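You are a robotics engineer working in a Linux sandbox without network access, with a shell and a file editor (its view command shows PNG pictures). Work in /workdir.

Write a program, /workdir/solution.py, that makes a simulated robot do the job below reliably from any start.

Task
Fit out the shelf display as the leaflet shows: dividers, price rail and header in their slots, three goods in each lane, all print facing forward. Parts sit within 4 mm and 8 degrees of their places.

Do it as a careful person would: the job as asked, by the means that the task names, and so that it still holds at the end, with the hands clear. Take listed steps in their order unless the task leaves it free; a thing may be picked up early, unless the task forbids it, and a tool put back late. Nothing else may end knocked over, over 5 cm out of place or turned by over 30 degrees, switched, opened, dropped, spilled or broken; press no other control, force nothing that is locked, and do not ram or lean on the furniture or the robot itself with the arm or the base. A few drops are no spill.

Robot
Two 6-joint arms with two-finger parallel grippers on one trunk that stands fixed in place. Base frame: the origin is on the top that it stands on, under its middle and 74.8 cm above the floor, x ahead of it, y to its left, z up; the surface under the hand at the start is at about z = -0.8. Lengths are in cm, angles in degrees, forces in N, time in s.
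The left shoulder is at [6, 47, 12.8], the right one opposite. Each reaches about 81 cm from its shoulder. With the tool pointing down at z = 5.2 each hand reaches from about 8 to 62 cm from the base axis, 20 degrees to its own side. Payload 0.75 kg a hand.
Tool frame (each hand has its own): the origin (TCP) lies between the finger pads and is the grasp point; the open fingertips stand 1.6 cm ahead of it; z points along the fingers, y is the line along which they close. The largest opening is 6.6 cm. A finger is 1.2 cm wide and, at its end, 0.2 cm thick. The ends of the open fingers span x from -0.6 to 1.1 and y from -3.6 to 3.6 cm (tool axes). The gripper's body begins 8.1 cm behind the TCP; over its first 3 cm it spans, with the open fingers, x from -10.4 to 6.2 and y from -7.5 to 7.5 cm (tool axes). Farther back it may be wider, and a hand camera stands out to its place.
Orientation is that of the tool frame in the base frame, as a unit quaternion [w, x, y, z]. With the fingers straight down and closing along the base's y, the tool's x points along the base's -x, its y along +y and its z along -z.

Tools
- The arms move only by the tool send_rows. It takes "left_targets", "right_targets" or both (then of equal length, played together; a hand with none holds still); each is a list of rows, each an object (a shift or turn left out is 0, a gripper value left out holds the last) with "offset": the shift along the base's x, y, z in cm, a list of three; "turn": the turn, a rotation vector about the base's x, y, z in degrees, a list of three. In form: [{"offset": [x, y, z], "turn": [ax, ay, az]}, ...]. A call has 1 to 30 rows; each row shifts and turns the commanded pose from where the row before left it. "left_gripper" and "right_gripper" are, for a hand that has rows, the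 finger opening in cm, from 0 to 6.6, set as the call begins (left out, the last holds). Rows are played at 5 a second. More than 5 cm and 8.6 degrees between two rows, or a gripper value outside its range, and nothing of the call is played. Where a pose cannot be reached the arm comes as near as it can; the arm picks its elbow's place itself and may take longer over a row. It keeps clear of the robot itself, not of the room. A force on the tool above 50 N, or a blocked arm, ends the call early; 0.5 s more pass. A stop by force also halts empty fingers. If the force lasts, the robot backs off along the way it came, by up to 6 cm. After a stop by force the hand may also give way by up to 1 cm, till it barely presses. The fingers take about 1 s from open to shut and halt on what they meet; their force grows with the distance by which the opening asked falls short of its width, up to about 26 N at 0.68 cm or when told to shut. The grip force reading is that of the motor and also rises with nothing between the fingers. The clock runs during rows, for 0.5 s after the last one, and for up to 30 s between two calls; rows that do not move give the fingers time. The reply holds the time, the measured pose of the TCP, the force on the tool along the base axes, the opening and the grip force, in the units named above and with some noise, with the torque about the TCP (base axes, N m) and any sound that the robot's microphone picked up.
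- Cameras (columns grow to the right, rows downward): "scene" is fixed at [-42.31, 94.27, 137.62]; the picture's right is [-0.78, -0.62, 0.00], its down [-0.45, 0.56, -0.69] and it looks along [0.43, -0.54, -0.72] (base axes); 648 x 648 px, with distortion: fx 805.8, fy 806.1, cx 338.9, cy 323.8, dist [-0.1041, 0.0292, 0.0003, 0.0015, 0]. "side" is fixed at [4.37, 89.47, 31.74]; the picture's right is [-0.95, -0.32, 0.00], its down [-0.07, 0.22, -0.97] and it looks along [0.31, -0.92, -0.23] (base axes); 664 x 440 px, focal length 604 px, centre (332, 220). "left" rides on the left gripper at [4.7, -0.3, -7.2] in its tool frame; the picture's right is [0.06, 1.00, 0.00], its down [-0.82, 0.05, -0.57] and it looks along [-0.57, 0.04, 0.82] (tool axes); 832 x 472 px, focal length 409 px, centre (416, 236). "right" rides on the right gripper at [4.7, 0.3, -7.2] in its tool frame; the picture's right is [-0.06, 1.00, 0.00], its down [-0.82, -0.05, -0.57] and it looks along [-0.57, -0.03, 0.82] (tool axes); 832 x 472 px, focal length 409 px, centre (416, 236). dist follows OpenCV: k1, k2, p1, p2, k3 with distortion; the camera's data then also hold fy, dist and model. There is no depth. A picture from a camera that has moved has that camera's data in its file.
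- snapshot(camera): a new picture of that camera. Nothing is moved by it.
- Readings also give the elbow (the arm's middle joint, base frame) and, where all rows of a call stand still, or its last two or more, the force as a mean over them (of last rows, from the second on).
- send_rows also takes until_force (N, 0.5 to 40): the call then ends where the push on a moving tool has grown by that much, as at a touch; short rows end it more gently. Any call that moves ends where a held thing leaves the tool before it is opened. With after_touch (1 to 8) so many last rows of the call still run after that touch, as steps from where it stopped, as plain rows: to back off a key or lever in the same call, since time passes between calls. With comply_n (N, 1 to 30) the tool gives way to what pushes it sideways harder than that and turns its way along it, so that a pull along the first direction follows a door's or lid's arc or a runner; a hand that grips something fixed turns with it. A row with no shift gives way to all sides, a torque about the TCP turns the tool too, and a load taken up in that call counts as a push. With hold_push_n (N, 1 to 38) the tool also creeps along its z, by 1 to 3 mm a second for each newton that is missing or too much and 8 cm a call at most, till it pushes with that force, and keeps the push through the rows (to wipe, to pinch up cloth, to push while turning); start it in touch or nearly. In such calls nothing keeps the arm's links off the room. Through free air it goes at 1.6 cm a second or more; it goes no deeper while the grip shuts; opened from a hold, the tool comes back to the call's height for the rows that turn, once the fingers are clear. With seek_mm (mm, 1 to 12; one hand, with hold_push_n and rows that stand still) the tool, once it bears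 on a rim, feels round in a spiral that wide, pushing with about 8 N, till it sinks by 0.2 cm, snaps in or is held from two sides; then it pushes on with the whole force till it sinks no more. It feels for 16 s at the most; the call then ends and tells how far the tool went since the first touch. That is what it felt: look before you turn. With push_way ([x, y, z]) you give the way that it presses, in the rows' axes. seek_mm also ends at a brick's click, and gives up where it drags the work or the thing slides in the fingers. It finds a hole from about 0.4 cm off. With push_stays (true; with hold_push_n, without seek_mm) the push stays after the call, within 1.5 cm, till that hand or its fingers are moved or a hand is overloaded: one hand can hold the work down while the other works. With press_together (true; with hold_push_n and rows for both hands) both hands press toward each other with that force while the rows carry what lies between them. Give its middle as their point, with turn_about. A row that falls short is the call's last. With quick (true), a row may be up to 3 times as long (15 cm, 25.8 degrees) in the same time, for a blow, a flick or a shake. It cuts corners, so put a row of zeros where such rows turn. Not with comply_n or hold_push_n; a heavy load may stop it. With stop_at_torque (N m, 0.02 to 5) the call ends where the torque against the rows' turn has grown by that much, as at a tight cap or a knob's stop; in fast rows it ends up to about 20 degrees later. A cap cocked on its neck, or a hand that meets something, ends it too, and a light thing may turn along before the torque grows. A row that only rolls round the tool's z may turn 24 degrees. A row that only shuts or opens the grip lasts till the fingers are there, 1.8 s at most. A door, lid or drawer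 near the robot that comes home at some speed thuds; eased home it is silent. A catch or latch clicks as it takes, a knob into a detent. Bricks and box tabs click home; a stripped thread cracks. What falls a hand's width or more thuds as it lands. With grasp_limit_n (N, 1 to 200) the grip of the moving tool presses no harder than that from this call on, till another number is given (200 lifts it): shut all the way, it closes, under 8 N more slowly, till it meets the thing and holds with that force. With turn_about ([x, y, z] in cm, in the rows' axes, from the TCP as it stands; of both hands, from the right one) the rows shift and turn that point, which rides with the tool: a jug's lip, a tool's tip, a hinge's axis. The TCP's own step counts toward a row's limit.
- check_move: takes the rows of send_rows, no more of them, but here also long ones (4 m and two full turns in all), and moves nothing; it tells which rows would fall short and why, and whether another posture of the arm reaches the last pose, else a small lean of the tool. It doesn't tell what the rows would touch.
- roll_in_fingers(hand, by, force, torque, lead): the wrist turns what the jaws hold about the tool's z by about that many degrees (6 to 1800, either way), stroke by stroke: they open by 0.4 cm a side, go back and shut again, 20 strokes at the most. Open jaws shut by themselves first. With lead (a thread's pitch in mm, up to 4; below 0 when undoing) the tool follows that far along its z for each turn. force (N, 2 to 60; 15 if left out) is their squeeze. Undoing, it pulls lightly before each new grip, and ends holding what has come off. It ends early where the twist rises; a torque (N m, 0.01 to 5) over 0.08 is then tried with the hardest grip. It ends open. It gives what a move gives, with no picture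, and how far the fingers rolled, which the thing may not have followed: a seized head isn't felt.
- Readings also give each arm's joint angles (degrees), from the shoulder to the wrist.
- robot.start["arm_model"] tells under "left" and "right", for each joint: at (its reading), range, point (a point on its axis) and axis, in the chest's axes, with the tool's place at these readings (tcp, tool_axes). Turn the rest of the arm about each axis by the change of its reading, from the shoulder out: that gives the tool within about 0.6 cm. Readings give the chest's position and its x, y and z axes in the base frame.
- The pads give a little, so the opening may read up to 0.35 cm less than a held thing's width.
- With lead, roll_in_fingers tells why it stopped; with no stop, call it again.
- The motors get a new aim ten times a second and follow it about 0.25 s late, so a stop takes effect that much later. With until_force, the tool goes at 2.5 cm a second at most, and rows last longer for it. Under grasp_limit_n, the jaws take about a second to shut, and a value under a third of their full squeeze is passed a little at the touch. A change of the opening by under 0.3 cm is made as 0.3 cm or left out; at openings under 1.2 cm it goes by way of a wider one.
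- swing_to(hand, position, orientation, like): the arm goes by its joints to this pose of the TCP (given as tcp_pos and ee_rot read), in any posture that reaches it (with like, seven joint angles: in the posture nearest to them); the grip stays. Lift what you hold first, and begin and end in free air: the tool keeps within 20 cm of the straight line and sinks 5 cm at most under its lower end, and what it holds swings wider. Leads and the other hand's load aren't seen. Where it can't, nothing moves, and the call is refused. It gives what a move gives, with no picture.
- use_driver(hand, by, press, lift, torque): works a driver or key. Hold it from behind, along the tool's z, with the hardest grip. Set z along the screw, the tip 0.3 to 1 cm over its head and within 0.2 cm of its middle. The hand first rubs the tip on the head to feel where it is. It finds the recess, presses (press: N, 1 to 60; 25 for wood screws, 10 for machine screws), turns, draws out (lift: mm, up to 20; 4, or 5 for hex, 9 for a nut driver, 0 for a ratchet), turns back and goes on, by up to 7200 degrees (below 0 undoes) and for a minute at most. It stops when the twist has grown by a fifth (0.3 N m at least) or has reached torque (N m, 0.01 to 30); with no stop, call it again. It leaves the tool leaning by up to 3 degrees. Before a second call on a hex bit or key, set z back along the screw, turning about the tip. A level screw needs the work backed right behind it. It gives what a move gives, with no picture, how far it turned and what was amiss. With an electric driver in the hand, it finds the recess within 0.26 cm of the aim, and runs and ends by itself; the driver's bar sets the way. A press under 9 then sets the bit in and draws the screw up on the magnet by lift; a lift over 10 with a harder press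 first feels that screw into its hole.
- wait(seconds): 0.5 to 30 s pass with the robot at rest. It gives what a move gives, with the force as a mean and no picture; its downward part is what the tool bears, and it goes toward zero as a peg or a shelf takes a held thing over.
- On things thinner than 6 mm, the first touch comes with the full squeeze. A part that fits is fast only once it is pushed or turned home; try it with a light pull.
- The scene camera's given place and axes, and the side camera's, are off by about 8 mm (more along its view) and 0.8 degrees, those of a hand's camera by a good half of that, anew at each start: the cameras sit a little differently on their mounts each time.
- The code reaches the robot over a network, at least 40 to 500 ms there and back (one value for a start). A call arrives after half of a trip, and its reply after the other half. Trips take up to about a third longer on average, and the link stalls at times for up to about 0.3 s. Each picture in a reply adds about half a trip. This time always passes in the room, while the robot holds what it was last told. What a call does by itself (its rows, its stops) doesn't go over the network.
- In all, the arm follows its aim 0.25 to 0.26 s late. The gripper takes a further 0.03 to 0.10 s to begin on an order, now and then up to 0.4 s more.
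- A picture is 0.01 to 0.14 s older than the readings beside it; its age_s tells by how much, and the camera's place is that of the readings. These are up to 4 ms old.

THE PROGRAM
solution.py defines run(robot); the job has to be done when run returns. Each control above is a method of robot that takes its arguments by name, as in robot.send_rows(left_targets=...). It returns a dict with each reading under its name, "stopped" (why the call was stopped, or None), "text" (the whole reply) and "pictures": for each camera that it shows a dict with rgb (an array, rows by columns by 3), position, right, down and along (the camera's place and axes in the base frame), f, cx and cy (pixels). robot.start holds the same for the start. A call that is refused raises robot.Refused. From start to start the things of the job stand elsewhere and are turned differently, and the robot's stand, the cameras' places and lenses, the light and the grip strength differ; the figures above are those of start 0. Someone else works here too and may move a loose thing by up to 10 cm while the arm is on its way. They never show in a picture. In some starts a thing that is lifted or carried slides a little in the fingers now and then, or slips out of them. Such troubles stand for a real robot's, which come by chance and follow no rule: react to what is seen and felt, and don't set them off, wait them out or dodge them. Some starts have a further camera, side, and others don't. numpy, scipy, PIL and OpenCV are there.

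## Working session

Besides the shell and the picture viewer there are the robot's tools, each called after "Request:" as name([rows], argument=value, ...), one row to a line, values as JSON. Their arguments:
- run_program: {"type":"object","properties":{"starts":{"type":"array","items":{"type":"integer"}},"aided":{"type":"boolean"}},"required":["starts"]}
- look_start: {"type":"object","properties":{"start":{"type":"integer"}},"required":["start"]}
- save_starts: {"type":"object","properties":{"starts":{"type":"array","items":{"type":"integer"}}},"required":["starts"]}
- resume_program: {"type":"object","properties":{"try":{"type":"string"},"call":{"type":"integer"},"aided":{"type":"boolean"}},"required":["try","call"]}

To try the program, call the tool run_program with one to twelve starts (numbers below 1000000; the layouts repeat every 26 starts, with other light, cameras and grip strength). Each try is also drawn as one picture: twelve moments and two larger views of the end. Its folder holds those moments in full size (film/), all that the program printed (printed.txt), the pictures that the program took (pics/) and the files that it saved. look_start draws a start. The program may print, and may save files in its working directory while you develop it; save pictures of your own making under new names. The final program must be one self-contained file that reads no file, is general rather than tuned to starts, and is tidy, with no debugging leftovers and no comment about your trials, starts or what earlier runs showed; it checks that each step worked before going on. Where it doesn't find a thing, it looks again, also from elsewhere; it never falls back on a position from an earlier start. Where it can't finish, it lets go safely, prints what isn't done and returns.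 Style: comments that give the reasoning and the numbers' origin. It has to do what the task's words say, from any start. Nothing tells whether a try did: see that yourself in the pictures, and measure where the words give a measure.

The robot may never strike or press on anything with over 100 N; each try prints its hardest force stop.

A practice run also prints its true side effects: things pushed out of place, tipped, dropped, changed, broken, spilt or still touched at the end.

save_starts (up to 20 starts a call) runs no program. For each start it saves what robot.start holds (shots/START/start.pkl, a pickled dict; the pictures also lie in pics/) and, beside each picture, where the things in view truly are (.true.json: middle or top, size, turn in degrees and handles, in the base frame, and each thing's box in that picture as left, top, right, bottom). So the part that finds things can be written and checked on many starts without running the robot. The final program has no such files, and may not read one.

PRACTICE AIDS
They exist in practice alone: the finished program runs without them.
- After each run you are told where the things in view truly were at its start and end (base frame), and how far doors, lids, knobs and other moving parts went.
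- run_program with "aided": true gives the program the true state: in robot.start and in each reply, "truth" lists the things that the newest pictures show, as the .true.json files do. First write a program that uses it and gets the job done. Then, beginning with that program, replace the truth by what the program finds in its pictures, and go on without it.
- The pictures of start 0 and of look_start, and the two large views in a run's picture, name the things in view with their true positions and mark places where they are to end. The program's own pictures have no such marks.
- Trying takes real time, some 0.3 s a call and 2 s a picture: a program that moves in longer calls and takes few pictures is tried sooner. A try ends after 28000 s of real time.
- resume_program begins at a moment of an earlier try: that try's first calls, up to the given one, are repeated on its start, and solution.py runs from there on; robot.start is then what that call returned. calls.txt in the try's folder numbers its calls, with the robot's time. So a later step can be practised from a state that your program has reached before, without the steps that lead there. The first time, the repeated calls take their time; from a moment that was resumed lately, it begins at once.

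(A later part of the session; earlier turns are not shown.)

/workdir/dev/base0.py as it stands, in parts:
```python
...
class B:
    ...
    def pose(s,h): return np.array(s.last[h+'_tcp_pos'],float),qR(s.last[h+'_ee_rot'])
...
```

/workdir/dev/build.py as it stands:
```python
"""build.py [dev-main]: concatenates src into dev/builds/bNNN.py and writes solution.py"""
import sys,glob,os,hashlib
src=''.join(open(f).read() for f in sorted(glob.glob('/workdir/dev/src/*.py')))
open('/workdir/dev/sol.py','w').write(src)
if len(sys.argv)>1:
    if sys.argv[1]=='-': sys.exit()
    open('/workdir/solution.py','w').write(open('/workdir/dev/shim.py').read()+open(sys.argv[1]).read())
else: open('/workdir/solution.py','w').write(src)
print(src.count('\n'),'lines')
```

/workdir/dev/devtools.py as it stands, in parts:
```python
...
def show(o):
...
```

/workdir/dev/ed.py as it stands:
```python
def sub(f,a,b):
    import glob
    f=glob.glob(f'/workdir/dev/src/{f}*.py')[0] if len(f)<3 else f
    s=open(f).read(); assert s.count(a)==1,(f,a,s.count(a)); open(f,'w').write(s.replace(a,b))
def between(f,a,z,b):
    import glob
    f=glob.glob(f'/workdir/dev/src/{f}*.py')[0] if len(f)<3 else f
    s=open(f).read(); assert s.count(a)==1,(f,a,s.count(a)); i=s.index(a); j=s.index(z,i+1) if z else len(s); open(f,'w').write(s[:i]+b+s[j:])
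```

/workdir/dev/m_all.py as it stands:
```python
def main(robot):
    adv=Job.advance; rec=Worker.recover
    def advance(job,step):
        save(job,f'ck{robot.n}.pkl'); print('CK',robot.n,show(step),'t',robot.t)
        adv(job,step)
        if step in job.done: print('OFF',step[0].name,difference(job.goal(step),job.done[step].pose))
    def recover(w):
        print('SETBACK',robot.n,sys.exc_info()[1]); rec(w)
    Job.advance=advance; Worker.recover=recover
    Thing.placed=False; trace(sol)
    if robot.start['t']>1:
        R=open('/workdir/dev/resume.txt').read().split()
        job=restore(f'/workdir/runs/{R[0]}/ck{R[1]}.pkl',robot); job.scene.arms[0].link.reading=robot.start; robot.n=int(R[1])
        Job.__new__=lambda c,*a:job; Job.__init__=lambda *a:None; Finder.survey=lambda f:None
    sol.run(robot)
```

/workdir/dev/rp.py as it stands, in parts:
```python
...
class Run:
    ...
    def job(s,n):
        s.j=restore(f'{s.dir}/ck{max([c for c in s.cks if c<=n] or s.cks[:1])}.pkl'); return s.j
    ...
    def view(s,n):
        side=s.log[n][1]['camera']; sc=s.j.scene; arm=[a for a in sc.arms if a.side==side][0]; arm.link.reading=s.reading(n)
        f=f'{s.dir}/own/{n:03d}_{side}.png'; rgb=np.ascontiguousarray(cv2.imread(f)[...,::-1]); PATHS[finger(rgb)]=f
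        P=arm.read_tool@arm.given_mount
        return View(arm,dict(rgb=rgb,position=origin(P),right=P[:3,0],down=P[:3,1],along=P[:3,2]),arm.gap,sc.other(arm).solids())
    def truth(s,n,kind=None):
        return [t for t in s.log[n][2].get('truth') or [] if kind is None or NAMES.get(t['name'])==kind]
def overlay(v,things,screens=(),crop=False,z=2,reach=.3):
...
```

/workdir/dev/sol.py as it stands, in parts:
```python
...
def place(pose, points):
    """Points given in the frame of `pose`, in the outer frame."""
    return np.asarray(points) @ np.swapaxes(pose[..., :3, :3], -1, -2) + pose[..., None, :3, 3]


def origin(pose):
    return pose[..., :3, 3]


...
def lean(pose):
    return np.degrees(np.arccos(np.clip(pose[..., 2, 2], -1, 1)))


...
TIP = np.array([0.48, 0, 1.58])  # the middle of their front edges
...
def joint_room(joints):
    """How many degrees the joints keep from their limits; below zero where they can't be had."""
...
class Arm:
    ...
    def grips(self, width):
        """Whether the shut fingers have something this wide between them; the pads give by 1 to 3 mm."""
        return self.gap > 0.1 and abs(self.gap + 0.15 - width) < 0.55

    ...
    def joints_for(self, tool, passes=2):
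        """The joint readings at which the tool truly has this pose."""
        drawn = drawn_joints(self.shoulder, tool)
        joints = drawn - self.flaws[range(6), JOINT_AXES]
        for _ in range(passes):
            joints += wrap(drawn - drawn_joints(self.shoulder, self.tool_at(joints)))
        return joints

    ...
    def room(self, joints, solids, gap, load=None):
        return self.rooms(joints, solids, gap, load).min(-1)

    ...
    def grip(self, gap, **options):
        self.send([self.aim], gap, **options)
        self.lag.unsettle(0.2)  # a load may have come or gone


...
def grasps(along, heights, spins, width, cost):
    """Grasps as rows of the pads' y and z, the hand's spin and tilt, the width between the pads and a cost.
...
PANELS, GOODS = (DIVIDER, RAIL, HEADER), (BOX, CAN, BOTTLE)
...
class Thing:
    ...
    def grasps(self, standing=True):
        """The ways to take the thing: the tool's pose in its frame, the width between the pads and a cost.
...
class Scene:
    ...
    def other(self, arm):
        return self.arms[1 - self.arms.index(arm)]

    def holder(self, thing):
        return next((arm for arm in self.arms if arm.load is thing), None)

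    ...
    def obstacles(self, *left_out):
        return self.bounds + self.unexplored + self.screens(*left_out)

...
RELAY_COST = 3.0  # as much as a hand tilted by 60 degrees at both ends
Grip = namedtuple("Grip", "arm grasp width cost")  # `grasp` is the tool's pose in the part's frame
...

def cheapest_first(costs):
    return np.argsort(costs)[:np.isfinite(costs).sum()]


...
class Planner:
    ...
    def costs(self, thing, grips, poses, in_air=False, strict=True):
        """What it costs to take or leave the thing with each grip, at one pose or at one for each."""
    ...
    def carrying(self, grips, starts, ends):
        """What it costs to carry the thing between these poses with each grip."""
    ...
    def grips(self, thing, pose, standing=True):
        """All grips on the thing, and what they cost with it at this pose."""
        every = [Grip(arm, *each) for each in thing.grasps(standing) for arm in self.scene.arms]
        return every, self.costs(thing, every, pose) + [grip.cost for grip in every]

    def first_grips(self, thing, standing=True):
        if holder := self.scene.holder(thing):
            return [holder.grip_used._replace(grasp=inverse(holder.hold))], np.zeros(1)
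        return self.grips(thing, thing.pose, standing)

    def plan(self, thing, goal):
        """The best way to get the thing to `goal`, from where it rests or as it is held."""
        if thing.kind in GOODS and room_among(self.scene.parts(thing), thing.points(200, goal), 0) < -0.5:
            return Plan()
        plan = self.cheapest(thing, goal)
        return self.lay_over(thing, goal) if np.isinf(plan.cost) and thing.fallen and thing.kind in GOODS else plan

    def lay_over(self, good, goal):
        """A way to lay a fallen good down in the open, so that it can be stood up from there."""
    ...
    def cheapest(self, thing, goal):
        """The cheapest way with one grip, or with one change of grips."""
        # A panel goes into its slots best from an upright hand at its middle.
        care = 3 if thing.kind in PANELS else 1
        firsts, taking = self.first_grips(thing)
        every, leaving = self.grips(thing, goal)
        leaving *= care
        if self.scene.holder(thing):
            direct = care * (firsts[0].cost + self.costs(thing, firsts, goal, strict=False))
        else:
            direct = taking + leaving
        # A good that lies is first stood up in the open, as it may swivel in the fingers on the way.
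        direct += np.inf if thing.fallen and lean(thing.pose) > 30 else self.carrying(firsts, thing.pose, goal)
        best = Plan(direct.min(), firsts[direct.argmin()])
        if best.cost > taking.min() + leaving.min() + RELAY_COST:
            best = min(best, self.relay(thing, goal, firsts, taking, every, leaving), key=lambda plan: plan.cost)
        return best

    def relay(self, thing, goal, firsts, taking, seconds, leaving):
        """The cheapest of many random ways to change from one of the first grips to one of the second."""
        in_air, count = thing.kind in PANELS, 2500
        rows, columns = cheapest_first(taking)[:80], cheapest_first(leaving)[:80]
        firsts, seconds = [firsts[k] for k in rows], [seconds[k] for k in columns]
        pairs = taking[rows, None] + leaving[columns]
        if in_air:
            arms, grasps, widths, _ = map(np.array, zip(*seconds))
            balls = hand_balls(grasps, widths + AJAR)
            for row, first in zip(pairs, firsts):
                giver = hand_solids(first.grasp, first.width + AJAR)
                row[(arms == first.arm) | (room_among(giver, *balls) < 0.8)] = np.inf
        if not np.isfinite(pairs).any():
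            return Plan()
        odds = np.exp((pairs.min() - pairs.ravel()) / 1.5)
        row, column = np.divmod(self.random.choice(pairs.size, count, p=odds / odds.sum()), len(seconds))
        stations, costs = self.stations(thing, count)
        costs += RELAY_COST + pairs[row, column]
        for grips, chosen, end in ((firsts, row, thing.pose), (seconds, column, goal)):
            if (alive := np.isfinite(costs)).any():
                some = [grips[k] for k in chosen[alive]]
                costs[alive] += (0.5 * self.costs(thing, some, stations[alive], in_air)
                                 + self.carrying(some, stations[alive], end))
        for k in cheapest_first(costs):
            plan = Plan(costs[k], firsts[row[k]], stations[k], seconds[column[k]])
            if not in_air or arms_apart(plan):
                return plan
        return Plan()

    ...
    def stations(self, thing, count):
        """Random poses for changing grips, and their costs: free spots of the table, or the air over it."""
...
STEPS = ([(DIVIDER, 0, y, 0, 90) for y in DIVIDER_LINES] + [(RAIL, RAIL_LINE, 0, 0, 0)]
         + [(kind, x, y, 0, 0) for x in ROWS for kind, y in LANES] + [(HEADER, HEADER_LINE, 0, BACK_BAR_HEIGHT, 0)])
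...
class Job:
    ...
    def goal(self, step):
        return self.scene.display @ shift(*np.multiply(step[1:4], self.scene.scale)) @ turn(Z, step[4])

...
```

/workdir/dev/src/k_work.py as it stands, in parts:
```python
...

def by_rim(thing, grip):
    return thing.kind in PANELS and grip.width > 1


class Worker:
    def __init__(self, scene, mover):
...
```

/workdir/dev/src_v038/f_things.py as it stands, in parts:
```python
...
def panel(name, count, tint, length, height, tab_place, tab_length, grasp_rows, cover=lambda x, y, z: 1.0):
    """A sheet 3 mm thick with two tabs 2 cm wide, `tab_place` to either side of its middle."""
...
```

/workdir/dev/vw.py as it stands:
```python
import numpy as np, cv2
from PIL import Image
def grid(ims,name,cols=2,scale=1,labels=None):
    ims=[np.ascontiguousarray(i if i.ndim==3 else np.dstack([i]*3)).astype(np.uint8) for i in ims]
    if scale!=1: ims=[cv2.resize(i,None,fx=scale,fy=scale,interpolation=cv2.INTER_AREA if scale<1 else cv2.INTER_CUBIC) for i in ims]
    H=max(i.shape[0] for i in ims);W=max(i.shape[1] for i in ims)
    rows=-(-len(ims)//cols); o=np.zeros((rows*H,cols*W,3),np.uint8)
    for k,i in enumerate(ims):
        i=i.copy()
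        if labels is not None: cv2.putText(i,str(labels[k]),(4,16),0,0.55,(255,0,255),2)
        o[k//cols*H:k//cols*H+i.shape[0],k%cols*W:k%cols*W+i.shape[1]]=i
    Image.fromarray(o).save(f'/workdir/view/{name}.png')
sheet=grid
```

Request:
run_program(starts=[0,2,3,4,5,8], aided=true)

```text
start 0: the program ran to its end; ended at 504 s after 181 calls; force stops 0; side effects: none; picture: runs/044_start0/film.png
truly, at the start (base frame, cm): shelf divider middle [27.4, 35.6, 2.8], turned 2.0 degrees; shelf divider middle [27.6, 31.5, 2.8], turned 2.0 degrees; shelf divider middle [27.8, 27.5, 2.8], turned 2.0 degrees; shelf divider middle [27.9, 23.4, 2.8], turned 2.0 degrees; price rail middle [40.2, 30.0, 1.7], turned -88.0 degrees; header board middle [45.1, 30.2, 10.0], turned -88.0 degrees; dish soap bottle middle [27.2, -20.2, 6.4], turned -115.0 degrees; dish soap bottle middle [32.2, -32.2, 6.4], turned 24.0 degrees; dish soap bottle middle [43.3, -13.8, 6.4], turned 9.0 degrees; scouring powder can middle [43.0, -21.8, 5.3], turned -60.0 degrees; scouring powder can middle [43.3, -29.5, 5.3], turned -99.0 degrees; scouring powder can middle [22.7, -10.4, 5.3], turned -38.0 degrees; soap pad box middle [17.2, -26.7, 4.3], turned 131.0 degrees; soap pad box middle [16.7, 4.7, 4.3], turned -42.0 degrees; soap pad box middle [55.8, -31.1, 4.3], turned 20.0 degrees; leaflet middle [59.5, 1.6, 12.2], turned -90.0 degrees
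truly, at the end (base frame, cm): shelf divider middle [27.4, 35.6, 2.8], turned 2.0 degrees; shelf divider middle [27.6, 31.5, 2.8], turned 2.0 degrees; shelf divider middle [34.9, -9.2, 2.8], turned -178.0 degrees; shelf divider middle [27.9, 23.2, 2.8], turned 2.0 degrees; price rail middle [40.2, 30.0, 1.7], turned -88.0 degrees; header board middle [45.1, 30.2, 10.0], turned -88.0 degrees; dish soap bottle middle [27.2, -20.2, 6.4], turned -115.0 degrees; dish soap bottle middle [32.2, -32.2, 6.4], turned 24.0 degrees; dish soap bottle middle [11.3, -9.5, 6.4], turned -55.0 degrees; scouring powder can middle [43.0, -21.8, 5.3], turned -60.0 degrees; scouring powder can middle [43.3, -29.5, 5.3], turned -99.0 degrees; scouring powder can middle [22.7, -10.4, 5.3], turned -38.0 degrees; soap pad box middle [17.2, -26.7, 4.3], turned 131.0 degrees; soap pad box middle [16.7, 4.7, 4.3], turned -42.0 degrees; soap pad box middle [55.8, -31.1, 4.3], turned 20.0 degrees; leaflet middle [59.5, 1.6, 12.2], turned -90.0 degrees
RECOVERED 181

start 2: the program ran to its end; ended at 601 s after 250 calls; force stops 0; side effects: none; picture: runs/044_start2/film.png
truly, at the start (base frame, cm): shelf divider middle [33.5, 27.6, 2.7], turned -1.0 degrees; shelf divider middle [33.4, 23.8, 2.7], turned -1.0 degrees; shelf divider middle [33.3, 20.0, 2.7], turned -1.0 degrees; shelf divider middle [33.3, 16.2, 2.7], turned -1.0 degrees; price rail middle [46.1, 21.6, 1.7], turned -91.0 degrees; header board middle [50.6, 21.6, 9.4], turned -91.0 degrees; dish soap bottle middle [16.5, -5.7, 6.1], turned -24.0 degrees; dish soap bottle middle [40.0, -55.4, 6.1], turned -110.0 degrees; dish soap bottle middle [29.1, -56.2, 6.1], turned -100.0 degrees; scouring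 powder can middle [39.1, -30.4, 5.0], turned 133.0 degrees; scouring powder can middle [13.6, -21.3, 5.0], turned 179.0 degrees; scouring powder can middle [24.7, -14.7, 5.0], turned 71.0 degrees; soap pad box middle [24.9, -30.7, 4.1], turned -27.0 degrees; soap pad box middle [48.2, -30.6, 4.1], turned 77.0 degrees; soap pad box middle [41.4, -38.2, 4.1], turned -112.0 degrees; leaflet middle [63.3, -10.7, 13.5], turned -91.0 degrees
truly, at the end (base frame, cm): shelf divider middle [38.2, -16.6, 2.7], turned -1.0 degrees; shelf divider middle [33.4, 23.8, 2.7], turned -1.0 degrees; shelf divider middle [38.4, -4.1, 2.7], turned 179.0 degrees; shelf divider middle [38.3, -10.3, 2.7], turned -1.0 degrees; price rail middle [46.1, 21.6, 1.7], turned -91.0 degrees; header board middle [50.6, 21.6, 9.4], turned -91.0 degrees; dish soap bottle middle [16.5, -5.7, 6.1], turned -24.0 degrees; dish soap bottle middle [40.0, -55.4, 6.1], turned -110.0 degrees; dish soap bottle middle [29.1, -56.2, 6.1], turned -100.0 degrees; scouring powder can middle [39.1, -30.4, 5.0], turned 133.0 degrees; scouring powder can middle [13.6, -21.3, 5.0], turned 179.0 degrees; scouring powder can middle [24.7, -14.7, 5.0], turned 71.0 degrees; soap pad box middle [24.9, -30.7, 4.1], turned -27.0 degrees; soap pad box middle [48.2, -30.6, 4.1], turned 77.0 degrees; soap pad box middle [41.4, -38.2, 4.1], turned -112.0 degrees; leaflet middle [63.3, -10.7, 13.5], turned -91.0 degrees
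RECOVERED 250

start 3: the program ran to its end; ended at 764 s after 307 calls; force stops 0; side effects: none; picture: runs/044_start3/film.png
truly, at the start (base frame, cm): shelf divider middle [25.9, 37.6, 3.5], turned 5.0 degrees; shelf divider middle [26.2, 33.5, 3.5], turned 5.0 degrees; shelf divider middle [26.6, 29.4, 3.5], turned 5.0 degrees; shelf divider middle [26.9, 25.2, 3.5], turned 5.0 degrees; price rail middle [38.9, 32.5, 2.3], turned -85.0 degrees; header board middle [43.8, 32.9, 10.8], turned -85.0 degrees; dish soap bottle middle [30.1, -39.7, 7.2], turned 22.0 degrees; dish soap bottle middle [18.6, -32.7, 7.2], turned 168.0 degrees; dish soap bottle middle [25.1, -23.5, 7.2], turned -139.0 degrees; scouring powder can middle [12.8, -2.8, 6.0], turned 63.0 degrees; scouring powder can middle [35.0, -18.1, 6.0], turned 138.0 degrees; scouring powder can middle [44.6, -17.6, 6.0], turned 58.0 degrees; soap pad box middle [43.4, -39.8, 5.0], turned -13.0 degrees; soap pad box middle [20.1, -14.4, 5.0], turned 56.0 degrees; soap pad box middle [52.7, -33.8, 5.0], turned -7.0 degrees; leaflet middle [59.5, 2.1, 12.9], turned -85.0 degrees
truly, at the end (base frame, cm): shelf divider middle [29.7, 17.9, 0.9], turned 6.0 degrees; shelf divider middle [34.0, 6.4, 3.5], turned 5.0 degrees; shelf divider middle [34.6, -0.4, 3.5], turned 5.0 degrees; shelf divider middle [35.2, -7.2, 3.5], turned 5.0 degrees; price rail middle [38.9, 32.5, 2.3], turned -85.0 degrees; header board middle [43.8, 32.9, 10.8], turned -85.0 degrees; dish soap bottle middle [30.1, -39.7, 7.2], turned 22.0 degrees; dish soap bottle middle [18.6, -32.7, 7.2], turned 168.0 degrees; dish soap bottle middle [25.1, -23.5, 7.2], turned -139.0 degrees; scouring powder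 can middle [12.8, -2.8, 6.0], turned 63.0 degrees; scouring powder can middle [35.0, -18.1, 6.0], turned 138.0 degrees; scouring powder can middle [44.6, -17.6, 6.0], turned 58.0 degrees; soap pad box middle [43.4, -39.8, 5.0], turned -13.0 degrees; soap pad box middle [20.1, -14.4, 5.0], turned 56.0 degrees; soap pad box middle [52.7, -33.8, 5.0], turned -7.0 degrees

start 4: the program ran to its end; ended at 926 s after 371 calls; force stops 0; side effects: none; picture: runs/044_start4/film.png
truly, at the start (base frame, cm): shelf divider middle [31.4, 35.5, 3.0], turned 3.0 degrees; shelf divider middle [31.6, 31.4, 3.0], turned 3.0 degrees; shelf divider middle [31.8, 27.4, 3.0], turned 3.0 degrees; shelf divider middle [32.1, 23.3, 3.0], turned 3.0 degrees; price rail middle [44.3, 30.1, 1.9], turned -87.0 degrees; header board middle [49.1, 30.4, 10.1], turned -87.0 degrees; dish soap bottle middle [37.7, -31.8, 6.6], turned -73.0 degrees; dish soap bottle middle [26.8, -31.3, 6.6], turned 154.0 degrees; dish soap bottle middle [45.9, -15.6, 6.6], turned 22.0 degrees; scouring powder can middle [16.1, 7.0, 5.5], turned -178.0 degrees; scouring powder can middle [22.4, -2.6, 5.5], turned -108.0 degrees; scouring powder can middle [46.3, -23.7, 5.5], turned 46.0 degrees; soap pad box middle [17.0, -22.8, 4.4], turned -56.0 degrees; soap pad box middle [33.8, -20.4, 4.4], turned -111.0 degrees; soap pad box middle [58.8, -38.2, 4.4], turned 65.0 degrees; leaflet middle [64.3, 2.1, 13.1], turned -87.0 degrees
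truly, at the end (base frame, cm): shelf divider middle [38.3, 10.8, 3.0], turned 3.0 degrees; shelf divider middle [38.8, 4.1, 3.0], turned 3.0 degrees; shelf divider middle [39.1, -2.6, 3.0], turned 3.0 degrees; shelf divider middle [39.5, -9.3, 3.0], turned 3.0 degrees; price rail middle [30.7, 0.3, 1.9], turned -87.0 degrees; header board middle [49.1, 30.4, 10.1], turned -87.0 degrees; dish soap bottle middle [37.7, -31.8, 6.6], turned -73.0 degrees; dish soap bottle middle [26.8, -31.3, 6.6], turned 154.0 degrees; dish soap bottle middle [45.9, -15.6, 6.6], turned 22.0 degrees; scouring powder can middle [13.1, 26.5, 5.5], turned 168.0 degrees; scouring powder can middle [22.4, -2.6, 5.5], turned -108.0 degrees; scouring powder can middle [46.3, -23.7, 5.5], turned 46.0 degrees; soap pad box middle [17.0, -22.8, 4.4], turned -56.0 degrees; soap pad box middle [33.8, -20.4, 4.4], turned -111.0 degrees; soap pad box middle [58.8, -38.2, 4.4], turned 65.0 degrees; leaflet middle [64.3, 2.1, 13.1], turned -87.0 degrees
RECOVERED 371

start 5: the program ran to its end; ended at 942 s after 387 calls; force stops 0; side effects: none; picture: runs/044_start5/film.png
truly, at the start (base frame, cm): shelf divider middle [26.2, 33.3, 3.5], turned 2.0 degrees; shelf divider middle [26.4, 29.0, 3.5], turned 2.0 degrees; shelf divider middle [26.5, 24.7, 3.5], turned 2.0 degrees; shelf divider middle [26.7, 20.4, 3.5], turned 2.0 degrees; price rail middle [38.9, 27.3, 2.4], turned -88.0 degrees; header board middle [44.0, 27.5, 11.1], turned -88.0 degrees; dish soap bottle middle [58.5, -34.0, 7.4], turned 180.0 degrees; dish soap bottle middle [13.2, -22.6, 7.4], turned 136.0 degrees; dish soap bottle middle [25.2, -47.8, 7.4], turned 8.0 degrees; scouring powder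 can middle [10.5, -7.5, 6.2], turned -97.0 degrees; scouring powder can middle [20.1, -36.6, 6.2], turned -11.0 degrees; scouring powder can middle [39.7, -31.1, 6.2], turned 77.0 degrees; soap pad box middle [37.5, -21.7, 5.1], turned -77.0 degrees; soap pad box middle [30.6, -36.6, 5.1], turned -124.0 degrees; soap pad box middle [42.1, -42.5, 5.1], turned 77.0 degrees; leaflet middle [58.1, -5.1, 13.5], turned -89.0 degrees
truly, at the end (base frame, cm): shelf divider middle [32.7, 8.7, 3.5], turned 2.0 degrees; shelf divider middle [32.9, 1.3, 3.5], turned 2.0 degrees; shelf divider middle [33.4, -12.6, 3.5], turned 2.0 degrees; shelf divider middle [33.2, -5.5, 3.5], turned 2.0 degrees; price rail middle [24.3, -2.3, 2.4], turned -88.0 degrees; header board middle [44.3, 27.5, 11.1], turned -88.0 degrees; dish soap bottle middle [58.5, -34.0, 7.4], turned 180.0 degrees; dish soap bottle middle [13.2, -22.6, 7.4], turned 136.0 degrees; dish soap bottle middle [25.2, -47.8, 7.4], turned 8.0 degrees; scouring powder can middle [10.5, -7.5, 6.2], turned -97.0 degrees; scouring powder can middle [20.1, -36.6, 6.2], turned -11.0 degrees; scouring powder can middle [39.7, -31.1, 6.2], turned 77.0 degrees; soap pad box middle [37.5, -21.7, 5.1], turned -77.0 degrees; soap pad box middle [30.6, -36.6, 5.1], turned -124.0 degrees; soap pad box middle [42.1, -42.5, 5.1], turned 77.0 degrees; leaflet middle [58.2, -5.1, 13.5], turned -89.0 degrees
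RECOVERED 387

start 8: the program ran to its end; ended at 719 s after 321 calls; force stops 0; side effects: none; picture: runs/044_start8/film.png
truly, at the start (base frame, cm): shelf divider middle [23.0, 34.4, 2.5], turned 11.0 degrees; shelf divider middle [23.7, 30.7, 2.5], turned 11.0 degrees; shelf divider middle [24.4, 27.0, 2.5], turned 11.0 degrees; shelf divider middle [25.2, 23.2, 2.5], turned 11.0 degrees; price rail middle [36.6, 31.2, 1.4], turned -79.0 degrees; header board middle [41.1, 32.1, 9.2], turned -79.0 degrees; dish soap bottle middle [40.4, -16.6, 5.8], turned -95.0 degrees; dish soap bottle middle [48.5, -47.8, 5.8], turned 52.0 degrees; dish soap bottle middle [32.7, -27.6, 5.8], turned 25.0 degrees; scouring powder can middle [11.7, -19.5, 4.8], turned -175.0 degrees; scouring powder can middle [22.7, -19.7, 4.8], turned 168.0 degrees; scouring powder can middle [17.9, -8.6, 4.8], turned 151.0 degrees; soap pad box middle [60.5, -26.1, 3.8], turned -79.0 degrees; soap pad box middle [30.8, -20.2, 3.8], turned -35.0 degrees; soap pad box middle [40.2, -26.2, 3.8], turned 63.0 degrees; leaflet middle [60.1, 3.2, 13.4], turned -79.0 degrees
truly, at the end (base frame, cm): shelf divider middle [23.0, 34.4, 2.5], turned 11.0 degrees; shelf divider middle [36.8, -7.8, 2.5], turned 11.0 degrees; shelf divider middle [34.3, 4.5, 2.5], turned -169.0 degrees; shelf divider middle [35.6, -1.7, 2.5], turned 11.0 degrees; price rail middle [36.6, 31.2, 1.4], turned -79.0 degrees; header board middle [41.1, 32.1, 9.2], turned -79.0 degrees; dish soap bottle middle [40.4, -16.6, 5.8], turned -95.0 degrees; dish soap bottle middle [48.5, -47.8, 5.8], turned 52.0 degrees; dish soap bottle middle [32.7, -27.6, 5.8], turned 25.0 degrees; scouring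 powder can middle [11.7, -19.5, 4.8], turned -175.0 degrees; scouring powder can middle [22.7, -19.7, 4.8], turned 168.0 degrees; scouring powder can middle [17.9, -8.6, 4.8], turned 151.0 degrees; soap pad box middle [60.5, -26.1, 3.8], turned -79.0 degrees; soap pad box middle [30.8, -20.2, 3.8], turned -35.0 degrees; soap pad box middle [40.2, -26.2, 3.8], turned 63.0 degrees; leaflet middle [60.1, 3.2, 13.4], turned -79.0 degrees
RECOVERED 321
```

```bash
cd /workdir/runs; for s in 0 2 3 4 5 8; do echo == $s; sed -n '/^DROP/,$p' 044_start$s/out.txt | grep -E "SETBACK|DROP|LOST|Stopped| (pick|hand_over|insert|set_down|close_on) " | sed 's/ -> None.*//' | cut -c1-190 | head -22; done
```

```text
== 0
DROP 107 divider<26.16 21.62 18.22 h84.1 l8.1> <-6.97 20.77 19.08 h81.3 l8.1>
 104-108    hand_over divider<27.15 28.03 16.52 h93.1 l0.3> [6.222,[left,<0.00 4.78 3.75 h90.0 l139.9>,0.305,0.444],<23.01 -1.79 22.40 h38.9 l19.8>,[right,<0.00 -4.41 4.15 h0.0 l180.0>,0.305
SETBACK 108 dev drop
LOST 109
 133-134      close_on divider<21.71 29.95 0.96 h-81.8 l93.0> [left,<-1.79 -5.08 0.06 h0.0 l105.0>,2.030,2.000]
 126-140    pick divider<21.83 29.91 1.23 h-81.7 l93.0> [left,<-1.79 -5.08 0.06 h0.0 l105.0>,2.030,2.000]
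 150-151     close_on divider<36.39 2.83 19.85 h-76.0 l38.9> [right,<0.00 2.38 4.15 h0.0 l180.0>,0.305,0.111]
 140-153    hand_over divider<21.75 29.95 16.08 h-82.4 l92.3> [7.118,[left,<-0.83 -5.08 -0.26 h0.5 l105.6>,2.030,2.000],<36.31 2.63 20.16 h-77.4 l38.8>,[right,<0.00 2.38 4.15 h0.0 l180.0>,0.
 153-176    insert right <34.62 -8.82 0.76 h92.8 l0.0>
== 2
DROP 173 divider<38.11 -3.39 9.05 h89.6 l0.4> <-0.55 3.60 9.75 h90.3 l0.4>
 169-174    insert left <38.65 -3.87 0.81 h89.3 l0.0> -> !! Setback('dev drop') 
SETBACK 174 dev drop
LOST 176
 200-201      close_on divider<33.86 -1.72 0.85 h-93.5 l89.5> [left,<-1.98 -4.73 -1.33 h180.0 l90.0>,1.893,1.000]
 188-206    pick divider<33.76 -1.61 0.95 h-93.6 l89.5> [left,<-1.98 -4.73 -1.33 h180.0 l90.0>,1.893,1.000]
 219-220     close_on divider<33.01 4.17 27.08 h-126.1 l35.4> [right,<0.00 0.57 3.76 h90.0 l160.0>,0.284,0.000]
 206-222    hand_over divider<34.78 -1.98 14.81 h-94.1 l89.6> [7.485,[left,<-1.32 -4.76 -1.78 h-178.1 l89.5>,1.893,1.000],<32.89 4.32 27.40 h-127.2 l34.8>,[right,<0.00 0.57 3.76 h90.0 l160.0
 222-245    insert right <38.65 -3.87 0.81 h89.3 l0.0>
== 3
DROP 228 divider<32.73 14.17 14.32 h94.9 l0.2> <-0.68 10.96 14.56 h90.0 l0.2>
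 225-229    insert left <33.47 13.54 1.42 h94.9 l0.0> -> !! Setback('dev drop') 
SETBACK 229 dev drop
LOST 230
SETBACK 244 there is no way to get a divider to its place
SETBACK 249 there is no way to get a divider to its place
SETBACK 254 there is no way to get a divider to its place
SETBACK 259 there is no way to get a divider to its place
SETBACK 265 there is no way to get a divider to its place
SETBACK 270 there is no way to get a divider to its place
SETBACK 275 there is no way to get a divider to its place
SETBACK 280 there is no way to get a divider to its place
SETBACK 286 there is no way to get a divider to its place
SETBACK 292 there is no way to get a divider to its place
SETBACK 299 there is no way to get a divider to its place
SETBACK 304 there is no way to get a divider to its place
Stopped, as there is no way to get a divider to its place. Not in place: 1 x divider, 1 x price rail, 3 x box, 3 x bottle, 3 x can, 1 x header
== 4
DROP 251 price rail<27.69 2.07 18.51 h-10.6 l3.0> <-11.17 2.04 19.06 h-14.1 l3.0>
 249-252    insert right <30.77 0.21 1.07 h3.4 l0.0> -> !! Setback('dev drop') 
SETBACK 252 dev drop
LOST 253
 288-289      close_on can<16.15 6.83 -0.48 h-87.5 l0.0> [left,<0.17 0.30 10.53 h0.0 l180.0>,4.866,0.000]
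 282-291    pick can<16.14 6.82 -0.49 h-87.3 l0.0> [left,<0.17 0.30 10.53 h0.0 l180.0>,4.866,0.000]
 291-304    set_down left <13.11 26.30 -0.55 h-102.2 l0.0>
 319-320      close_on price rail<18.31 5.27 -0.38 h-40.5 l90.6> [right,<-1.98 -6.69 -1.39 h180.0 l90.0>,2.027,1.000]
 311-325    pick price rail<18.23 5.19 -0.34 h-40.3 l90.6> [right,<-1.98 -6.69 -1.39 h180.0 l90.0>,2.027,1.000]
 337-338     close_on price rail<22.35 7.37 25.45 h39.7 l37.4> [left,<0.00 6.34 2.42 h0.0 l180.0>,0.304,1.210]
 325-340    hand_over price rail<18.33 5.17 16.44 h-41.1 l90.4> [10.318,[right,<-1.54 -6.69 -1.36 h179.5 l90.0>,2.027,1.000],<22.53 7.27 25.58 h40.1 l37.3>,[left,<0.00 6.34 2.42 h0.0 l180.0>
 340-365    insert left <30.77 0.21 1.07 h3.4 l0.0>
== 5
DROP 271 price rail<41.59 5.64 28.07 h-11.5 l6.5> <8.42 7.84 28.38 h-12.8 l6.5>
 267-272    hand_over price rail<39.53 26.84 18.10 h1.5 l1.9> [6.075,[left,<0.00 7.85 1.88 h90.0 l130.0>,0.324,1.210],<33.34 -14.25 21.27 h-15.3 l6.7>,[right,<0.00 -0.35 2.54 h0.0 l180.0>,0.
SETBACK 272 dev drop
LOST 273
 294-295      close_on price rail<45.59 10.94 2.94 h6.0 l134.3> [left,<1.98 7.13 -0.49 h-180.0 l90.0>,2.160,1.000]
 284-300    pick price rail<45.67 10.90 2.93 h6.0 l134.3> [left,<1.98 7.13 -0.49 h-180.0 l90.0>,2.160,1.000]
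 313-314     close_on price rail<35.70 -5.34 28.53 h82.7 l43.6> [right,<0.00 0.35 2.54 h0.0 l180.0>,0.324,0.000]
 300-316    hand_over price rail<45.49 10.48 23.91 h6.4 l133.8> [8.047,[left,<1.37 7.12 -0.35 h179.4 l89.9>,2.160,1.000],<35.50 -5.13 28.43 h83.6 l43.1>,[right,<0.00 0.35 2.54 h0.0 l180.0>,0
 316-379    insert right <24.62 -2.60 1.42 h1.4 l0.0>
== 8
DROP 247 divider<32.88 10.13 17.41 h101.4 l0.2> <-0.58 8.73 18.42 h90.3 l0.2>
 245-248    insert left <34.53 4.77 0.52 h101.1 l0.0> -> !! Setback('dev drop') 
SETBACK 248 dev drop
LOST 249
 271-272      close_on divider<31.31 18.93 -0.84 h-80.2 l91.4> [left,<-1.98 -1.90 2.38 h-90.0 l90.0>,4.760,0.391]
 263-277    pick divider<31.33 18.95 -0.76 h-80.4 l91.4> [left,<-1.98 -1.90 2.38 h-90.0 l90.0>,4.760,0.391]
 287-288     close_on divider<21.57 4.82 19.06 h-108.7 l22.7> [right,<0.00 2.47 3.77 h90.0 l160.0>,0.286,0.111]
 277-290    hand_over divider<31.45 18.62 15.03 h-79.0 l90.3> [7.539,[left,<-1.52 -1.93 2.42 h-88.9 l90.4>,4.760,0.391],<21.23 4.66 19.02 h-108.8 l23.2>,[right,<0.00 2.47 3.77 h90.0 l160.0>,
 290-314    insert right <34.53 4.77 0.52 h101.1 l0.0>
```

```bash
cd /workdir/dev; cat > p4.py <<'E'
from rp import *
run,n=sys.argv[1],int(sys.argv[2])
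R=Run(run); j=R.job(n); sc=j.scene; t=[t for t in sc.things if t.kind in PANELS and t.fallen][0]
print(show(t),t.pose[:3,0],[x for x in R.truth(max(k for k in R.log if k<=n and R.log[k][0]=='snapshot'),t.kind.name) if x['tilt']>3])
every,c=j.planner.grips(t,t.pose)
for g,cc in zip(every,c):
    tool=t.pose@g.grasp
    if g.width>1 and tool[2,2]<0 and abs(lean(g.grasp)-90)<1 and abs(g.grasp[1,2])<.1 or np.isfinite(cc):
        q=g.arm.joints_for(tool[None])
        if joint_room(q)[0]<0: continue
        rs=[(float(g.arm.room(q,[s],g.width+.8)[0]),show(s)) for s in sc.obstacles(t)]
        print(g.arm.side,round(g.width,1),place(g.grasp,[TIP])[0],'askew %.2f'%abs(tool[2,1]),joint_room(q),'%.2f %s'%min(rs),cc)
ns=[k for k in sorted(R.log) if k<=n and R.log[k][0]=='snapshot'][-3:]
sheet([overlay(R.view(k),[t],crop=True) for k in ns],'a',3)
E
python3 p4.py 044_start3 250; sed -n '/^DROP/,$p' ../runs/044_start5/out.txt | grep -E "measure_hold|press_home|touch_down|locate|lower" | tail -32 | cut -c1-170
```

```text
divider<29.98 16.26 1.52 h-83.7 l107.9> [-0.03  0.31  0.95] [{'name': 'shelf divider', 'centre': [29.7, 17.9, 0.9], 'size': [16.0, 0.3, 6.3], 'yaw': 6.0, 'tilt': 107, 'foot_top_z': [-0.2, 1.9]}]
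left 5.2 [ 0.39 -2.7   2.59] askew 0.31 [10.55] 0.21 solid<32.31 3.63 -2.74 h4.9 l0.0>[38.  59.5  2.5] 5.801192594079238
left 5.2 [ 0.4  -2.59  2.59] askew 0.31 [22.95] 0.37 solid<32.31 3.63 -2.74 h4.9 l0.0>[38.  59.5  2.5] 3.7377021105309907
left 5.2 [ 0.39 -2.49  2.59] askew 0.31 [39.42] 0.21 solid<32.31 3.63 -2.74 h4.9 l0.0>[38.  59.5  2.5] 5.122951112899749
left 5.2 [ 0.39 -2.49  2.59] askew 0.31 [17.43] 0.21 solid<32.31 3.63 -2.74 h4.9 l0.0>[38.  59.5  2.5] 5.297458585606986
left 5.2 [ 0.4  -2.59  2.59] askew 0.31 [22.28] 0.37 solid<32.31 3.63 -2.74 h4.9 l0.0>[38.  59.5  2.5] 3.3163113730392038
left 5.2 [ 0.39 -2.7   2.59] askew 0.31 [10.17] 0.21 solid<32.31 3.63 -2.74 h4.9 l0.0>[38.  59.5  2.5] 4.946584742576216
left 5.2 [ 0.39 -0.1   2.59] askew 0.31 [10.64] 0.20 solid<32.31 3.63 -2.74 h4.9 l0.0>[38.  59.5  2.5] 5.497835454710594
left 5.2 [0.4  0.   2.59] askew 0.31 [24.85] 0.36 solid<32.31 3.63 -2.74 h4.9 l0.0>[38.  59.5  2.5] 3.3629660981220555
left 5.2 [0.39 0.1  2.59] askew 0.31 [15.89] 0.19 solid<32.31 3.63 -2.74 h4.9 l0.0>[38.  59.5  2.5] 5.026519703932028
left 5.2 [0.4  0.   2.59] askew 0.31 [24.13] 0.36 solid<32.31 3.63 -2.74 h4.9 l0.0>[38.  59.5  2.5] 2.941110591913689
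left 5.2 [ 0.39 -0.1   2.59] askew 0.31 [10.09] 0.20 solid<32.31 3.63 -2.74 h4.9 l0.0>[38.  59.5  2.5] 4.651432798908178
left 5.2 [0.39 2.49 2.59] askew 0.31 [11.2] 0.19 solid<32.31 3.63 -2.74 h4.9 l0.0>[38.  59.5  2.5] 5.973041343136124
left 5.2 [0.4  2.59 2.59] askew 0.31 [26.87] -0.21 solid<43.85 33.24 10.76 h4.8 l0.2>[ 0.16 10.58 10.37] inf
left 5.2 [0.39 2.7  2.59] askew 0.31 [14.67] 0.18 solid<32.31 3.63 -2.74 h4.9 l0.0>[38.  59.5  2.5] 5.549828211093138
left 5.2 [0.4  2.59 2.59] askew 0.31 [25.42] 0.35 solid<32.31 3.63 -2.74 h4.9 l0.0>[38.  59.5  2.5] 3.3546595805864596
left 5.2 [0.39 2.49 2.59] askew 0.31 [10.5] 0.19 solid<32.31 3.63 -2.74 h4.9 l0.0>[38.  59.5  2.5] 5.132244780289308
left 2.1 [ 0.39 -5.19 -0.83] askew 0.01 [11.96] 0.64 solid<34.35 3.30 0.37 h4.9 l0.0>[ 9.75 12.66  0.95] 4.208474043789655
left 2.1 [ 0.4  -5.19 -0.93] askew 0.01 [24.24] 0.79 solid<34.35 3.30 0.37 h4.9 l0.0>[ 9.75 12.66  0.95] 1.9777347686701292
left 2.1 [ 0.39 -5.19 -1.04] askew 0.01 [41.53] 0.90 solid<34.35 3.30 0.37 h4.9 l0.0>[ 9.75 12.66  0.95] 2.464467043424005
left 2.1 [ 0.39 -5.19 -1.04] askew 0.01 [16.55] 0.90 solid<34.35 3.30 0.37 h4.9 l0.0>[ 9.75 12.66  0.95] 2.602711514863387
left 2.1 [ 0.4  -5.19 -0.93] askew 0.01 [23.39] 0.79 solid<34.35 3.30 0.37 h4.9 l0.0>[ 9.75 12.66  0.95] 1.7032409007626637
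left 2.1 [ 0.39 -5.19 -0.83] askew 0.01 [11.57] 0.64 solid<34.35 3.30 0.37 h4.9 l0.0>[ 9.75 12.66  0.95] 3.273094750883107
left 2.1 [ 0.39  5.19 -0.83] askew 0.01 [22.7] 0.71 solid<34.35 3.30 0.37 h4.9 l0.0>[ 9.75 12.66  0.95] 4.002563329693663
left 2.1 [ 0.4   5.19 -0.93] askew 0.01 [31.66] 0.83 solid<34.35 3.30 0.37 h4.9 l0.0>[ 9.75 12.66  0.95] 1.919619441655025
left 2.1 [ 0.39  5.19 -1.04] askew 0.01 [44.72] 0.85 solid<34.35 3.30 0.37 h4.9 l0.0>[ 9.75 12.66  0.95] 2.4780758568072025
left 2.1 [ 0.39  5.19 -1.04] askew 0.01 [29.62] 0.85 solid<34.35 3.30 0.37 h4.9 l0.0>[ 9.75 12.66  0.95] 2.5165612917200098
left 2.1 [ 0.4   5.19 -0.93] askew 0.01 [30.88] 0.83 solid<34.35 3.30 0.37 h4.9 l0.0>[ 9.75 12.66  0.95] 1.6441156570667859
left 2.1 [ 0.39  5.19 -0.83] askew 0.01 [22.32] 0.71 solid<34.35 3.30 0.37 h4.9 l0.0>[ 9.75 12.66  0.95] 3.0575153155903543
 324-324       locate price rail<23.95 -2.51 4.31 h1.4 l0.3> [323_left,324_right] #(6, 6) [35] #(3, 4, 4) -> [0.663,0.552,0.000,True] <23.95 -2.53 3.95 h1.4 l0.2> 
 324-324       locate price rail<23.95 -2.51 4.31 h1.4 l0.3> [323_left,324_right] #(6, 6) [35] #(15, 4, 4) -> [0.661,0.555,0.000,True] <23.95 -2.53 3.96 h1.3 l0.1> 
 324-324      measure_hold right [323_left,324_right] -> None (0.6s)
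 325-326      lower right <24.02 -2.61 2.60 h1.4 l0.0> -0.550 -> None 
 324-326     touch_down right <24.02 -2.61 2.60 h1.4 l0.0> -> None 
 329-330     lower right <24.62 -2.60 1.26 h1.4 l0.0> 0.438 -> None 
 334-334       locate price rail<24.18 -2.52 3.19 h1.3 l0.2> [333_left,334_right] #(6, 6) [35] #(3, 4, 4) -> [0.654,0.580,0.000,True] <24.19 -2.53 3.14 h1.3 l0.3> 
 334-334       locate price rail<24.18 -2.52 3.19 h1.3 l0.2> [333_left,334_right] #(6, 6) [35] #(3, 4, 4) -> [0.651,0.600,0.000,True] <24.20 -2.59 3.18 h1.3 l0.5> 
 334-334      measure_hold right [333_left,334_right] -> None 
 338-339     lower right <24.62 -2.60 1.26 h1.4 l0.0> 0.438 -> None 
 343-343       locate price rail<24.22 -2.59 3.02 h1.4 l0.2> [342_left,343_right] #(6, 6) [35] #(3, 4, 4) -> [0.652,0.514,0.000,True] <24.26 -2.62 3.01 h1.3 l0.4> 
 343-343       locate price rail<24.22 -2.59 3.02 h1.4 l0.2> [342_left,343_right] #(6, 6) [35] #(3, 4, 4) -> [0.653,0.554,0.000,True] <24.25 -2.61 3.04 h1.3 l0.6> 
 343-343      measure_hold right [342_left,343_right] -> None 
 346-347     lower right <24.82 -2.60 1.26 h1.4 l0.0> 0.438 -> None 
 351-351       locate price rail<23.92 -2.53 3.28 h1.5 l0.4> [350_left,351_right] #(6, 6) [35] #(3, 4, 4) -> [0.639,0.514,0.000,True] <23.94 -2.53 3.31 h1.5 l0.3> 
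 351-351       locate price rail<23.92 -2.53 3.28 h1.5 l0.4> [350_left,351_right] #(6, 6) [35] #(3, 4, 4) -> [0.633,0.525,0.000,True] <23.93 -2.58 3.33 h1.4 l0.5> 
 351-351      measure_hold right [350_left,351_right] -> None 
 353-354     lower right <24.42 -2.60 1.26 h1.4 l0.0> 0.438 -> None 
 358-358       locate price rail<24.00 -2.51 3.01 h1.3 l0.2> [357_left,358_right] #(6, 6) [35] #(3, 4, 4) -> [0.639,0.520,0.000,True] <24.01 -2.54 3.07 h1.3 l0.7> 
 358-358       locate price rail<24.00 -2.51 3.01 h1.3 l0.2> [357_left,358_right] #(6, 6) [35] #(3, 4, 4) -> [0.638,0.517,0.000,True] <24.00 -2.55 3.09 h1.3 l1.1> 
 358-358      measure_hold right [357_left,358_right] -> None 
 363-364     lower right <24.61 -2.35 1.26 h1.4 l0.0> 0.438 -> None 
 368-368       locate price rail<24.05 -2.78 3.23 h1.5 l0.3> [367_left,368_right] #(6, 6) [35] #(3, 4, 4) -> [0.641,0.532,0.000,True] <24.07 -2.79 3.19 h1.5 l0.1> 
 368-368       locate price rail<24.05 -2.78 3.23 h1.5 l0.3> [367_left,368_right] #(6, 6) [35] #(3, 4, 4) -> [0.642,0.536,0.000,True] <24.07 -2.77 3.17 h1.5 l0.4> 
 368-368      measure_hold right [367_left,368_right] -> None 
 371-372     lower right <24.62 -2.85 1.26 h1.4 l0.0> 0.438 -> None 
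 372-373      lower right <24.62 -2.85 1.26 h1.4 l0.0> -0.500 -> None 
 375-375        locate price rail<24.64 -2.76 1.23 h1.3 l0.1> [374_left,375_right] #(6, 6) [35] #(3, 4, 4) -> [0.711,0.570,0.000,True] <24.64 -2.76 1.13 h1.3 l0.2> 
 375-375        locate price rail<24.64 -2.76 1.23 h1.3 l0.1> [374_left,375_right] #(6, 6) [35] #(3, 4, 4) -> [0.720,0.568,0.000,True] <24.64 -2.76 1.19 h1.3 l0.1> 
 375-375       measure_hold right [374_left,375_right] -> None 
 372-375     press_home right <24.62 -2.85 1.26 h1.4 l0.0> [left,right] -> True 
 387-387    locate price rail<24.64 -2.86 1.16 h1.3 l0.1> [384_right,387_right] #(6, 6) [35] #(1, 4, 4) -> [0.732,0.599,0.000,True] <24.59 -2.62 1.38 h1.2 l0.2> 
```

View /workdir/view/a.png

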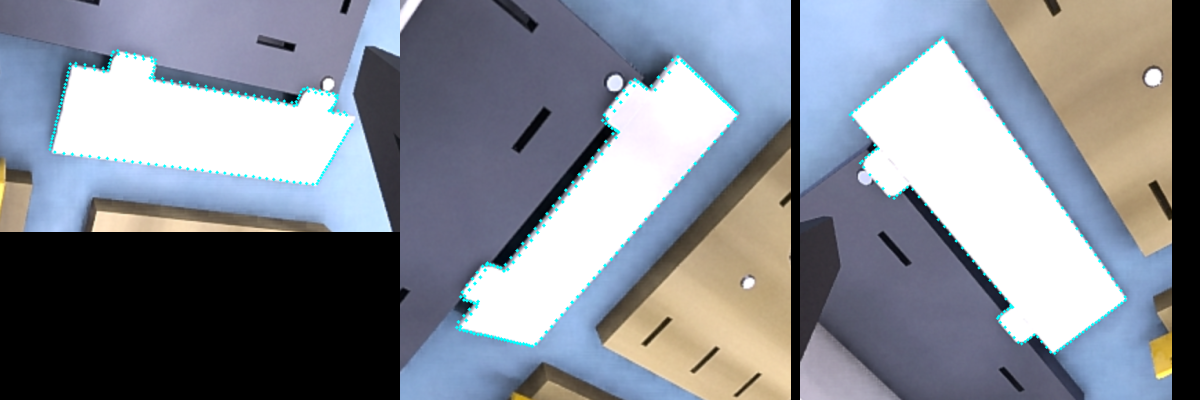

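```bash
cd /workdir/dev; cat > e33.py <<'E'
from ed import *
sub('k','''

def by_rim(thing, grip):
    return thing.kind in PANELS and grip.width > 1
''','')
sub('j','''def cheapest_first(''','''def by_rim(thing, grip):
    return thing.kind in PANELS and grip.width > 1


def cheapest_first(''')
sub('j','''        leaving *= care
''','''        leaving *= care
        if thing.kind in PANELS and thing.fallen:  # at worst, a hand takes one end and gives it back the right way
            leaving = np.minimum(leaving, [np.inf if by_rim(thing, grip) else leaving.min() + 4 * RELAY_COST
                                           - abs(origin(grip.grasp)[Y]) / 2 for grip in every])
''')
E
PYTHONPATH=. python3 e33.py; python3 build.py -; cat > p5.py <<'E'
from rp import *
run,n=sys.argv[1],int(sys.argv[2])
R=Run(run); j=R.job(n); sc=j.scene; t=[t for t in sc.things if t.kind in PANELS and t.fallen][0]
st=[x for x in STEPS if x not in j.done][0]
ev,lv=j.planner.grips(t,j.goal(st)); print([(a.side,sum(np.isfinite(c) for g,c in zip(ev,lv) if g.arm is a),sum(3*c<3*lv.min()+9 for g,c in zip(ev,lv) if g.arm is a)) for a in sc.arms])
for i in range(4):
    p=j.planner.plan(t,j.goal(st))
    g=lambda q:q and f'{q.arm.side} w{q.width:.1f} at {place(q.grasp,[TIP])[0]} lean {180-lean(t.pose@q.grasp):.0f}/{180-lean(q.grasp):.0f}'
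    print(f'   plan {p.cost:.1f} {g(p.first)} -> {show(p.station)} -> {g(p.second)}')
E
python3 p5.py 044_start3 250; sed -n 1,22p src/k_work.py
```

```text
[('left', np.int64(125), np.int64(113)), ('right', np.int64(1), np.int64(0))]
   plan inf left w0.3 at [-0.   -6.78  2.83] lean 106/30 -> None -> None
   plan inf left w0.3 at [-0.   -6.78  2.83] lean 106/30 -> None -> None
   plan inf left w0.3 at [-0.   -6.78  2.83] lean 106/30 -> None -> None
   plan inf left w0.3 at [-0.   -6.78  2.83] lean 106/30 -> None -> None


# ---------------------------------------------------------------------------
# Handling the parts.
# ---------------------------------------------------------------------------

# Grip forces in N. The box is a light carton, so it gets less than the 7 N that dent soft things. Can and bottle
# are firm and heavier, and would swivel in so light a grip. The panels are solid and get all that the fingers have.
SQUEEZE = {BOX: 6, CAN: 18, BOTTLE: 18, **dict.fromkeys(PANELS, 200)}
RIM_SQUEEZE = 12  # edge to edge a panel is squeezed far less, so that it does not buckle
# Where to try a panel's tabs, across and along the slots, in steps as wide as their bevelled tips forgive.
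PROBES = ((0, 0), (0, 0), (0.2, 0), (-0.2, 0), (0, 0.25), (0, -0.25), (0.4, 0), (-0.4, 0),
          *itertools.product((0.2, -0.2), (0.25, -0.25)), (0, 0.5), (0, -0.5))


class Worker:
    def __init__(self, scene, mover):
        self.scene, self.mover = scene, mover

    def overhead(self, arm, tool):
        """The tool pose straight above `tool` that is higher than the goods, or the highest that the arm can have."""
        scene, tools = self.scene, shift(z=np.arange(22.0)) @ tool
```

```bash
cd /workdir/dev; cat > e34.py <<'E'
from ed import *
between('j','''        if thing.kind in PANELS and thing.fallen:  # at worst''','''        if self.scene.holder(thing):
            direct''','')
sub('j','''        return self.lay_over(thing, goal) if np.isinf(plan.cost) and thing.fallen and thing.kind in GOODS else plan
''','''        if np.isfinite(plan.cost) or not thing.fallen:
            return plan
        return self.lay_over(thing, goal) if thing.kind in GOODS else self.pass_on(thing)

    def pass_on(self, panel):
        """A way to get one end of a fallen panel into the other hand, which can then give it back by its top."""
        firsts, taking = self.first_grips(panel)
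        taker = self.scene.other(firsts[taking.argmin()].arm)
        seconds = [grip for each in panel.grasps() if not by_rim(panel, grip := Grip(taker, *each))]
        onward = np.array([5 * RELAY_COST - abs(origin(grip.grasp)[Y]) for grip in seconds])
        return self.relay(panel, None, firsts, taking, seconds, onward)
''')
sub('j','''                costs[alive] += (0.5 * self.costs(thing, some, stations[alive], in_air)
                                 + self.carrying(some, stations[alive], end))
''','''                costs[alive] += (0.5 * self.costs(thing, some, stations[alive], in_air)
                                 + (0 if end is None else self.carrying(some, stations[alive], end)))
''')
E
PYTHONPATH=. python3 e34.py; python3 build.py m_pdrop.py; python3 p5.py 044_start3 250
```

```text
2436 lines
[('left', np.int64(125), np.int64(113)), ('right', np.int64(1), np.int64(0))]
   plan 16.5 left w2.1 at [ 0.4   5.19 -0.93] lean 18/90 -> <29.79 5.63 26.55 h37.6 l46.3> -> right w0.3 at [-0.   -5.34  3.66] lean 90/90
   plan 16.7 left w2.1 at [ 0.4  -5.19 -0.93] lean 18/90 -> <18.23 14.80 22.48 h43.2 l58.5> -> right w0.3 at [-0.   -5.56  2.94] lean 103/40
   plan 16.7 left w2.1 at [ 0.4   5.19 -0.93] lean 18/90 -> <37.02 5.36 23.61 h165.9 l34.0> -> right w0.3 at [-0.   5.4  3.2] lean 99/60
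   plan 16.9 left w2.1 at [ 0.39  5.19 -1.04] lean 3/105 -> <17.74 8.79 20.53 h74.8 l33.0> -> right w0.3 at [-0.   -6.09  2.65] lean 108/0
```

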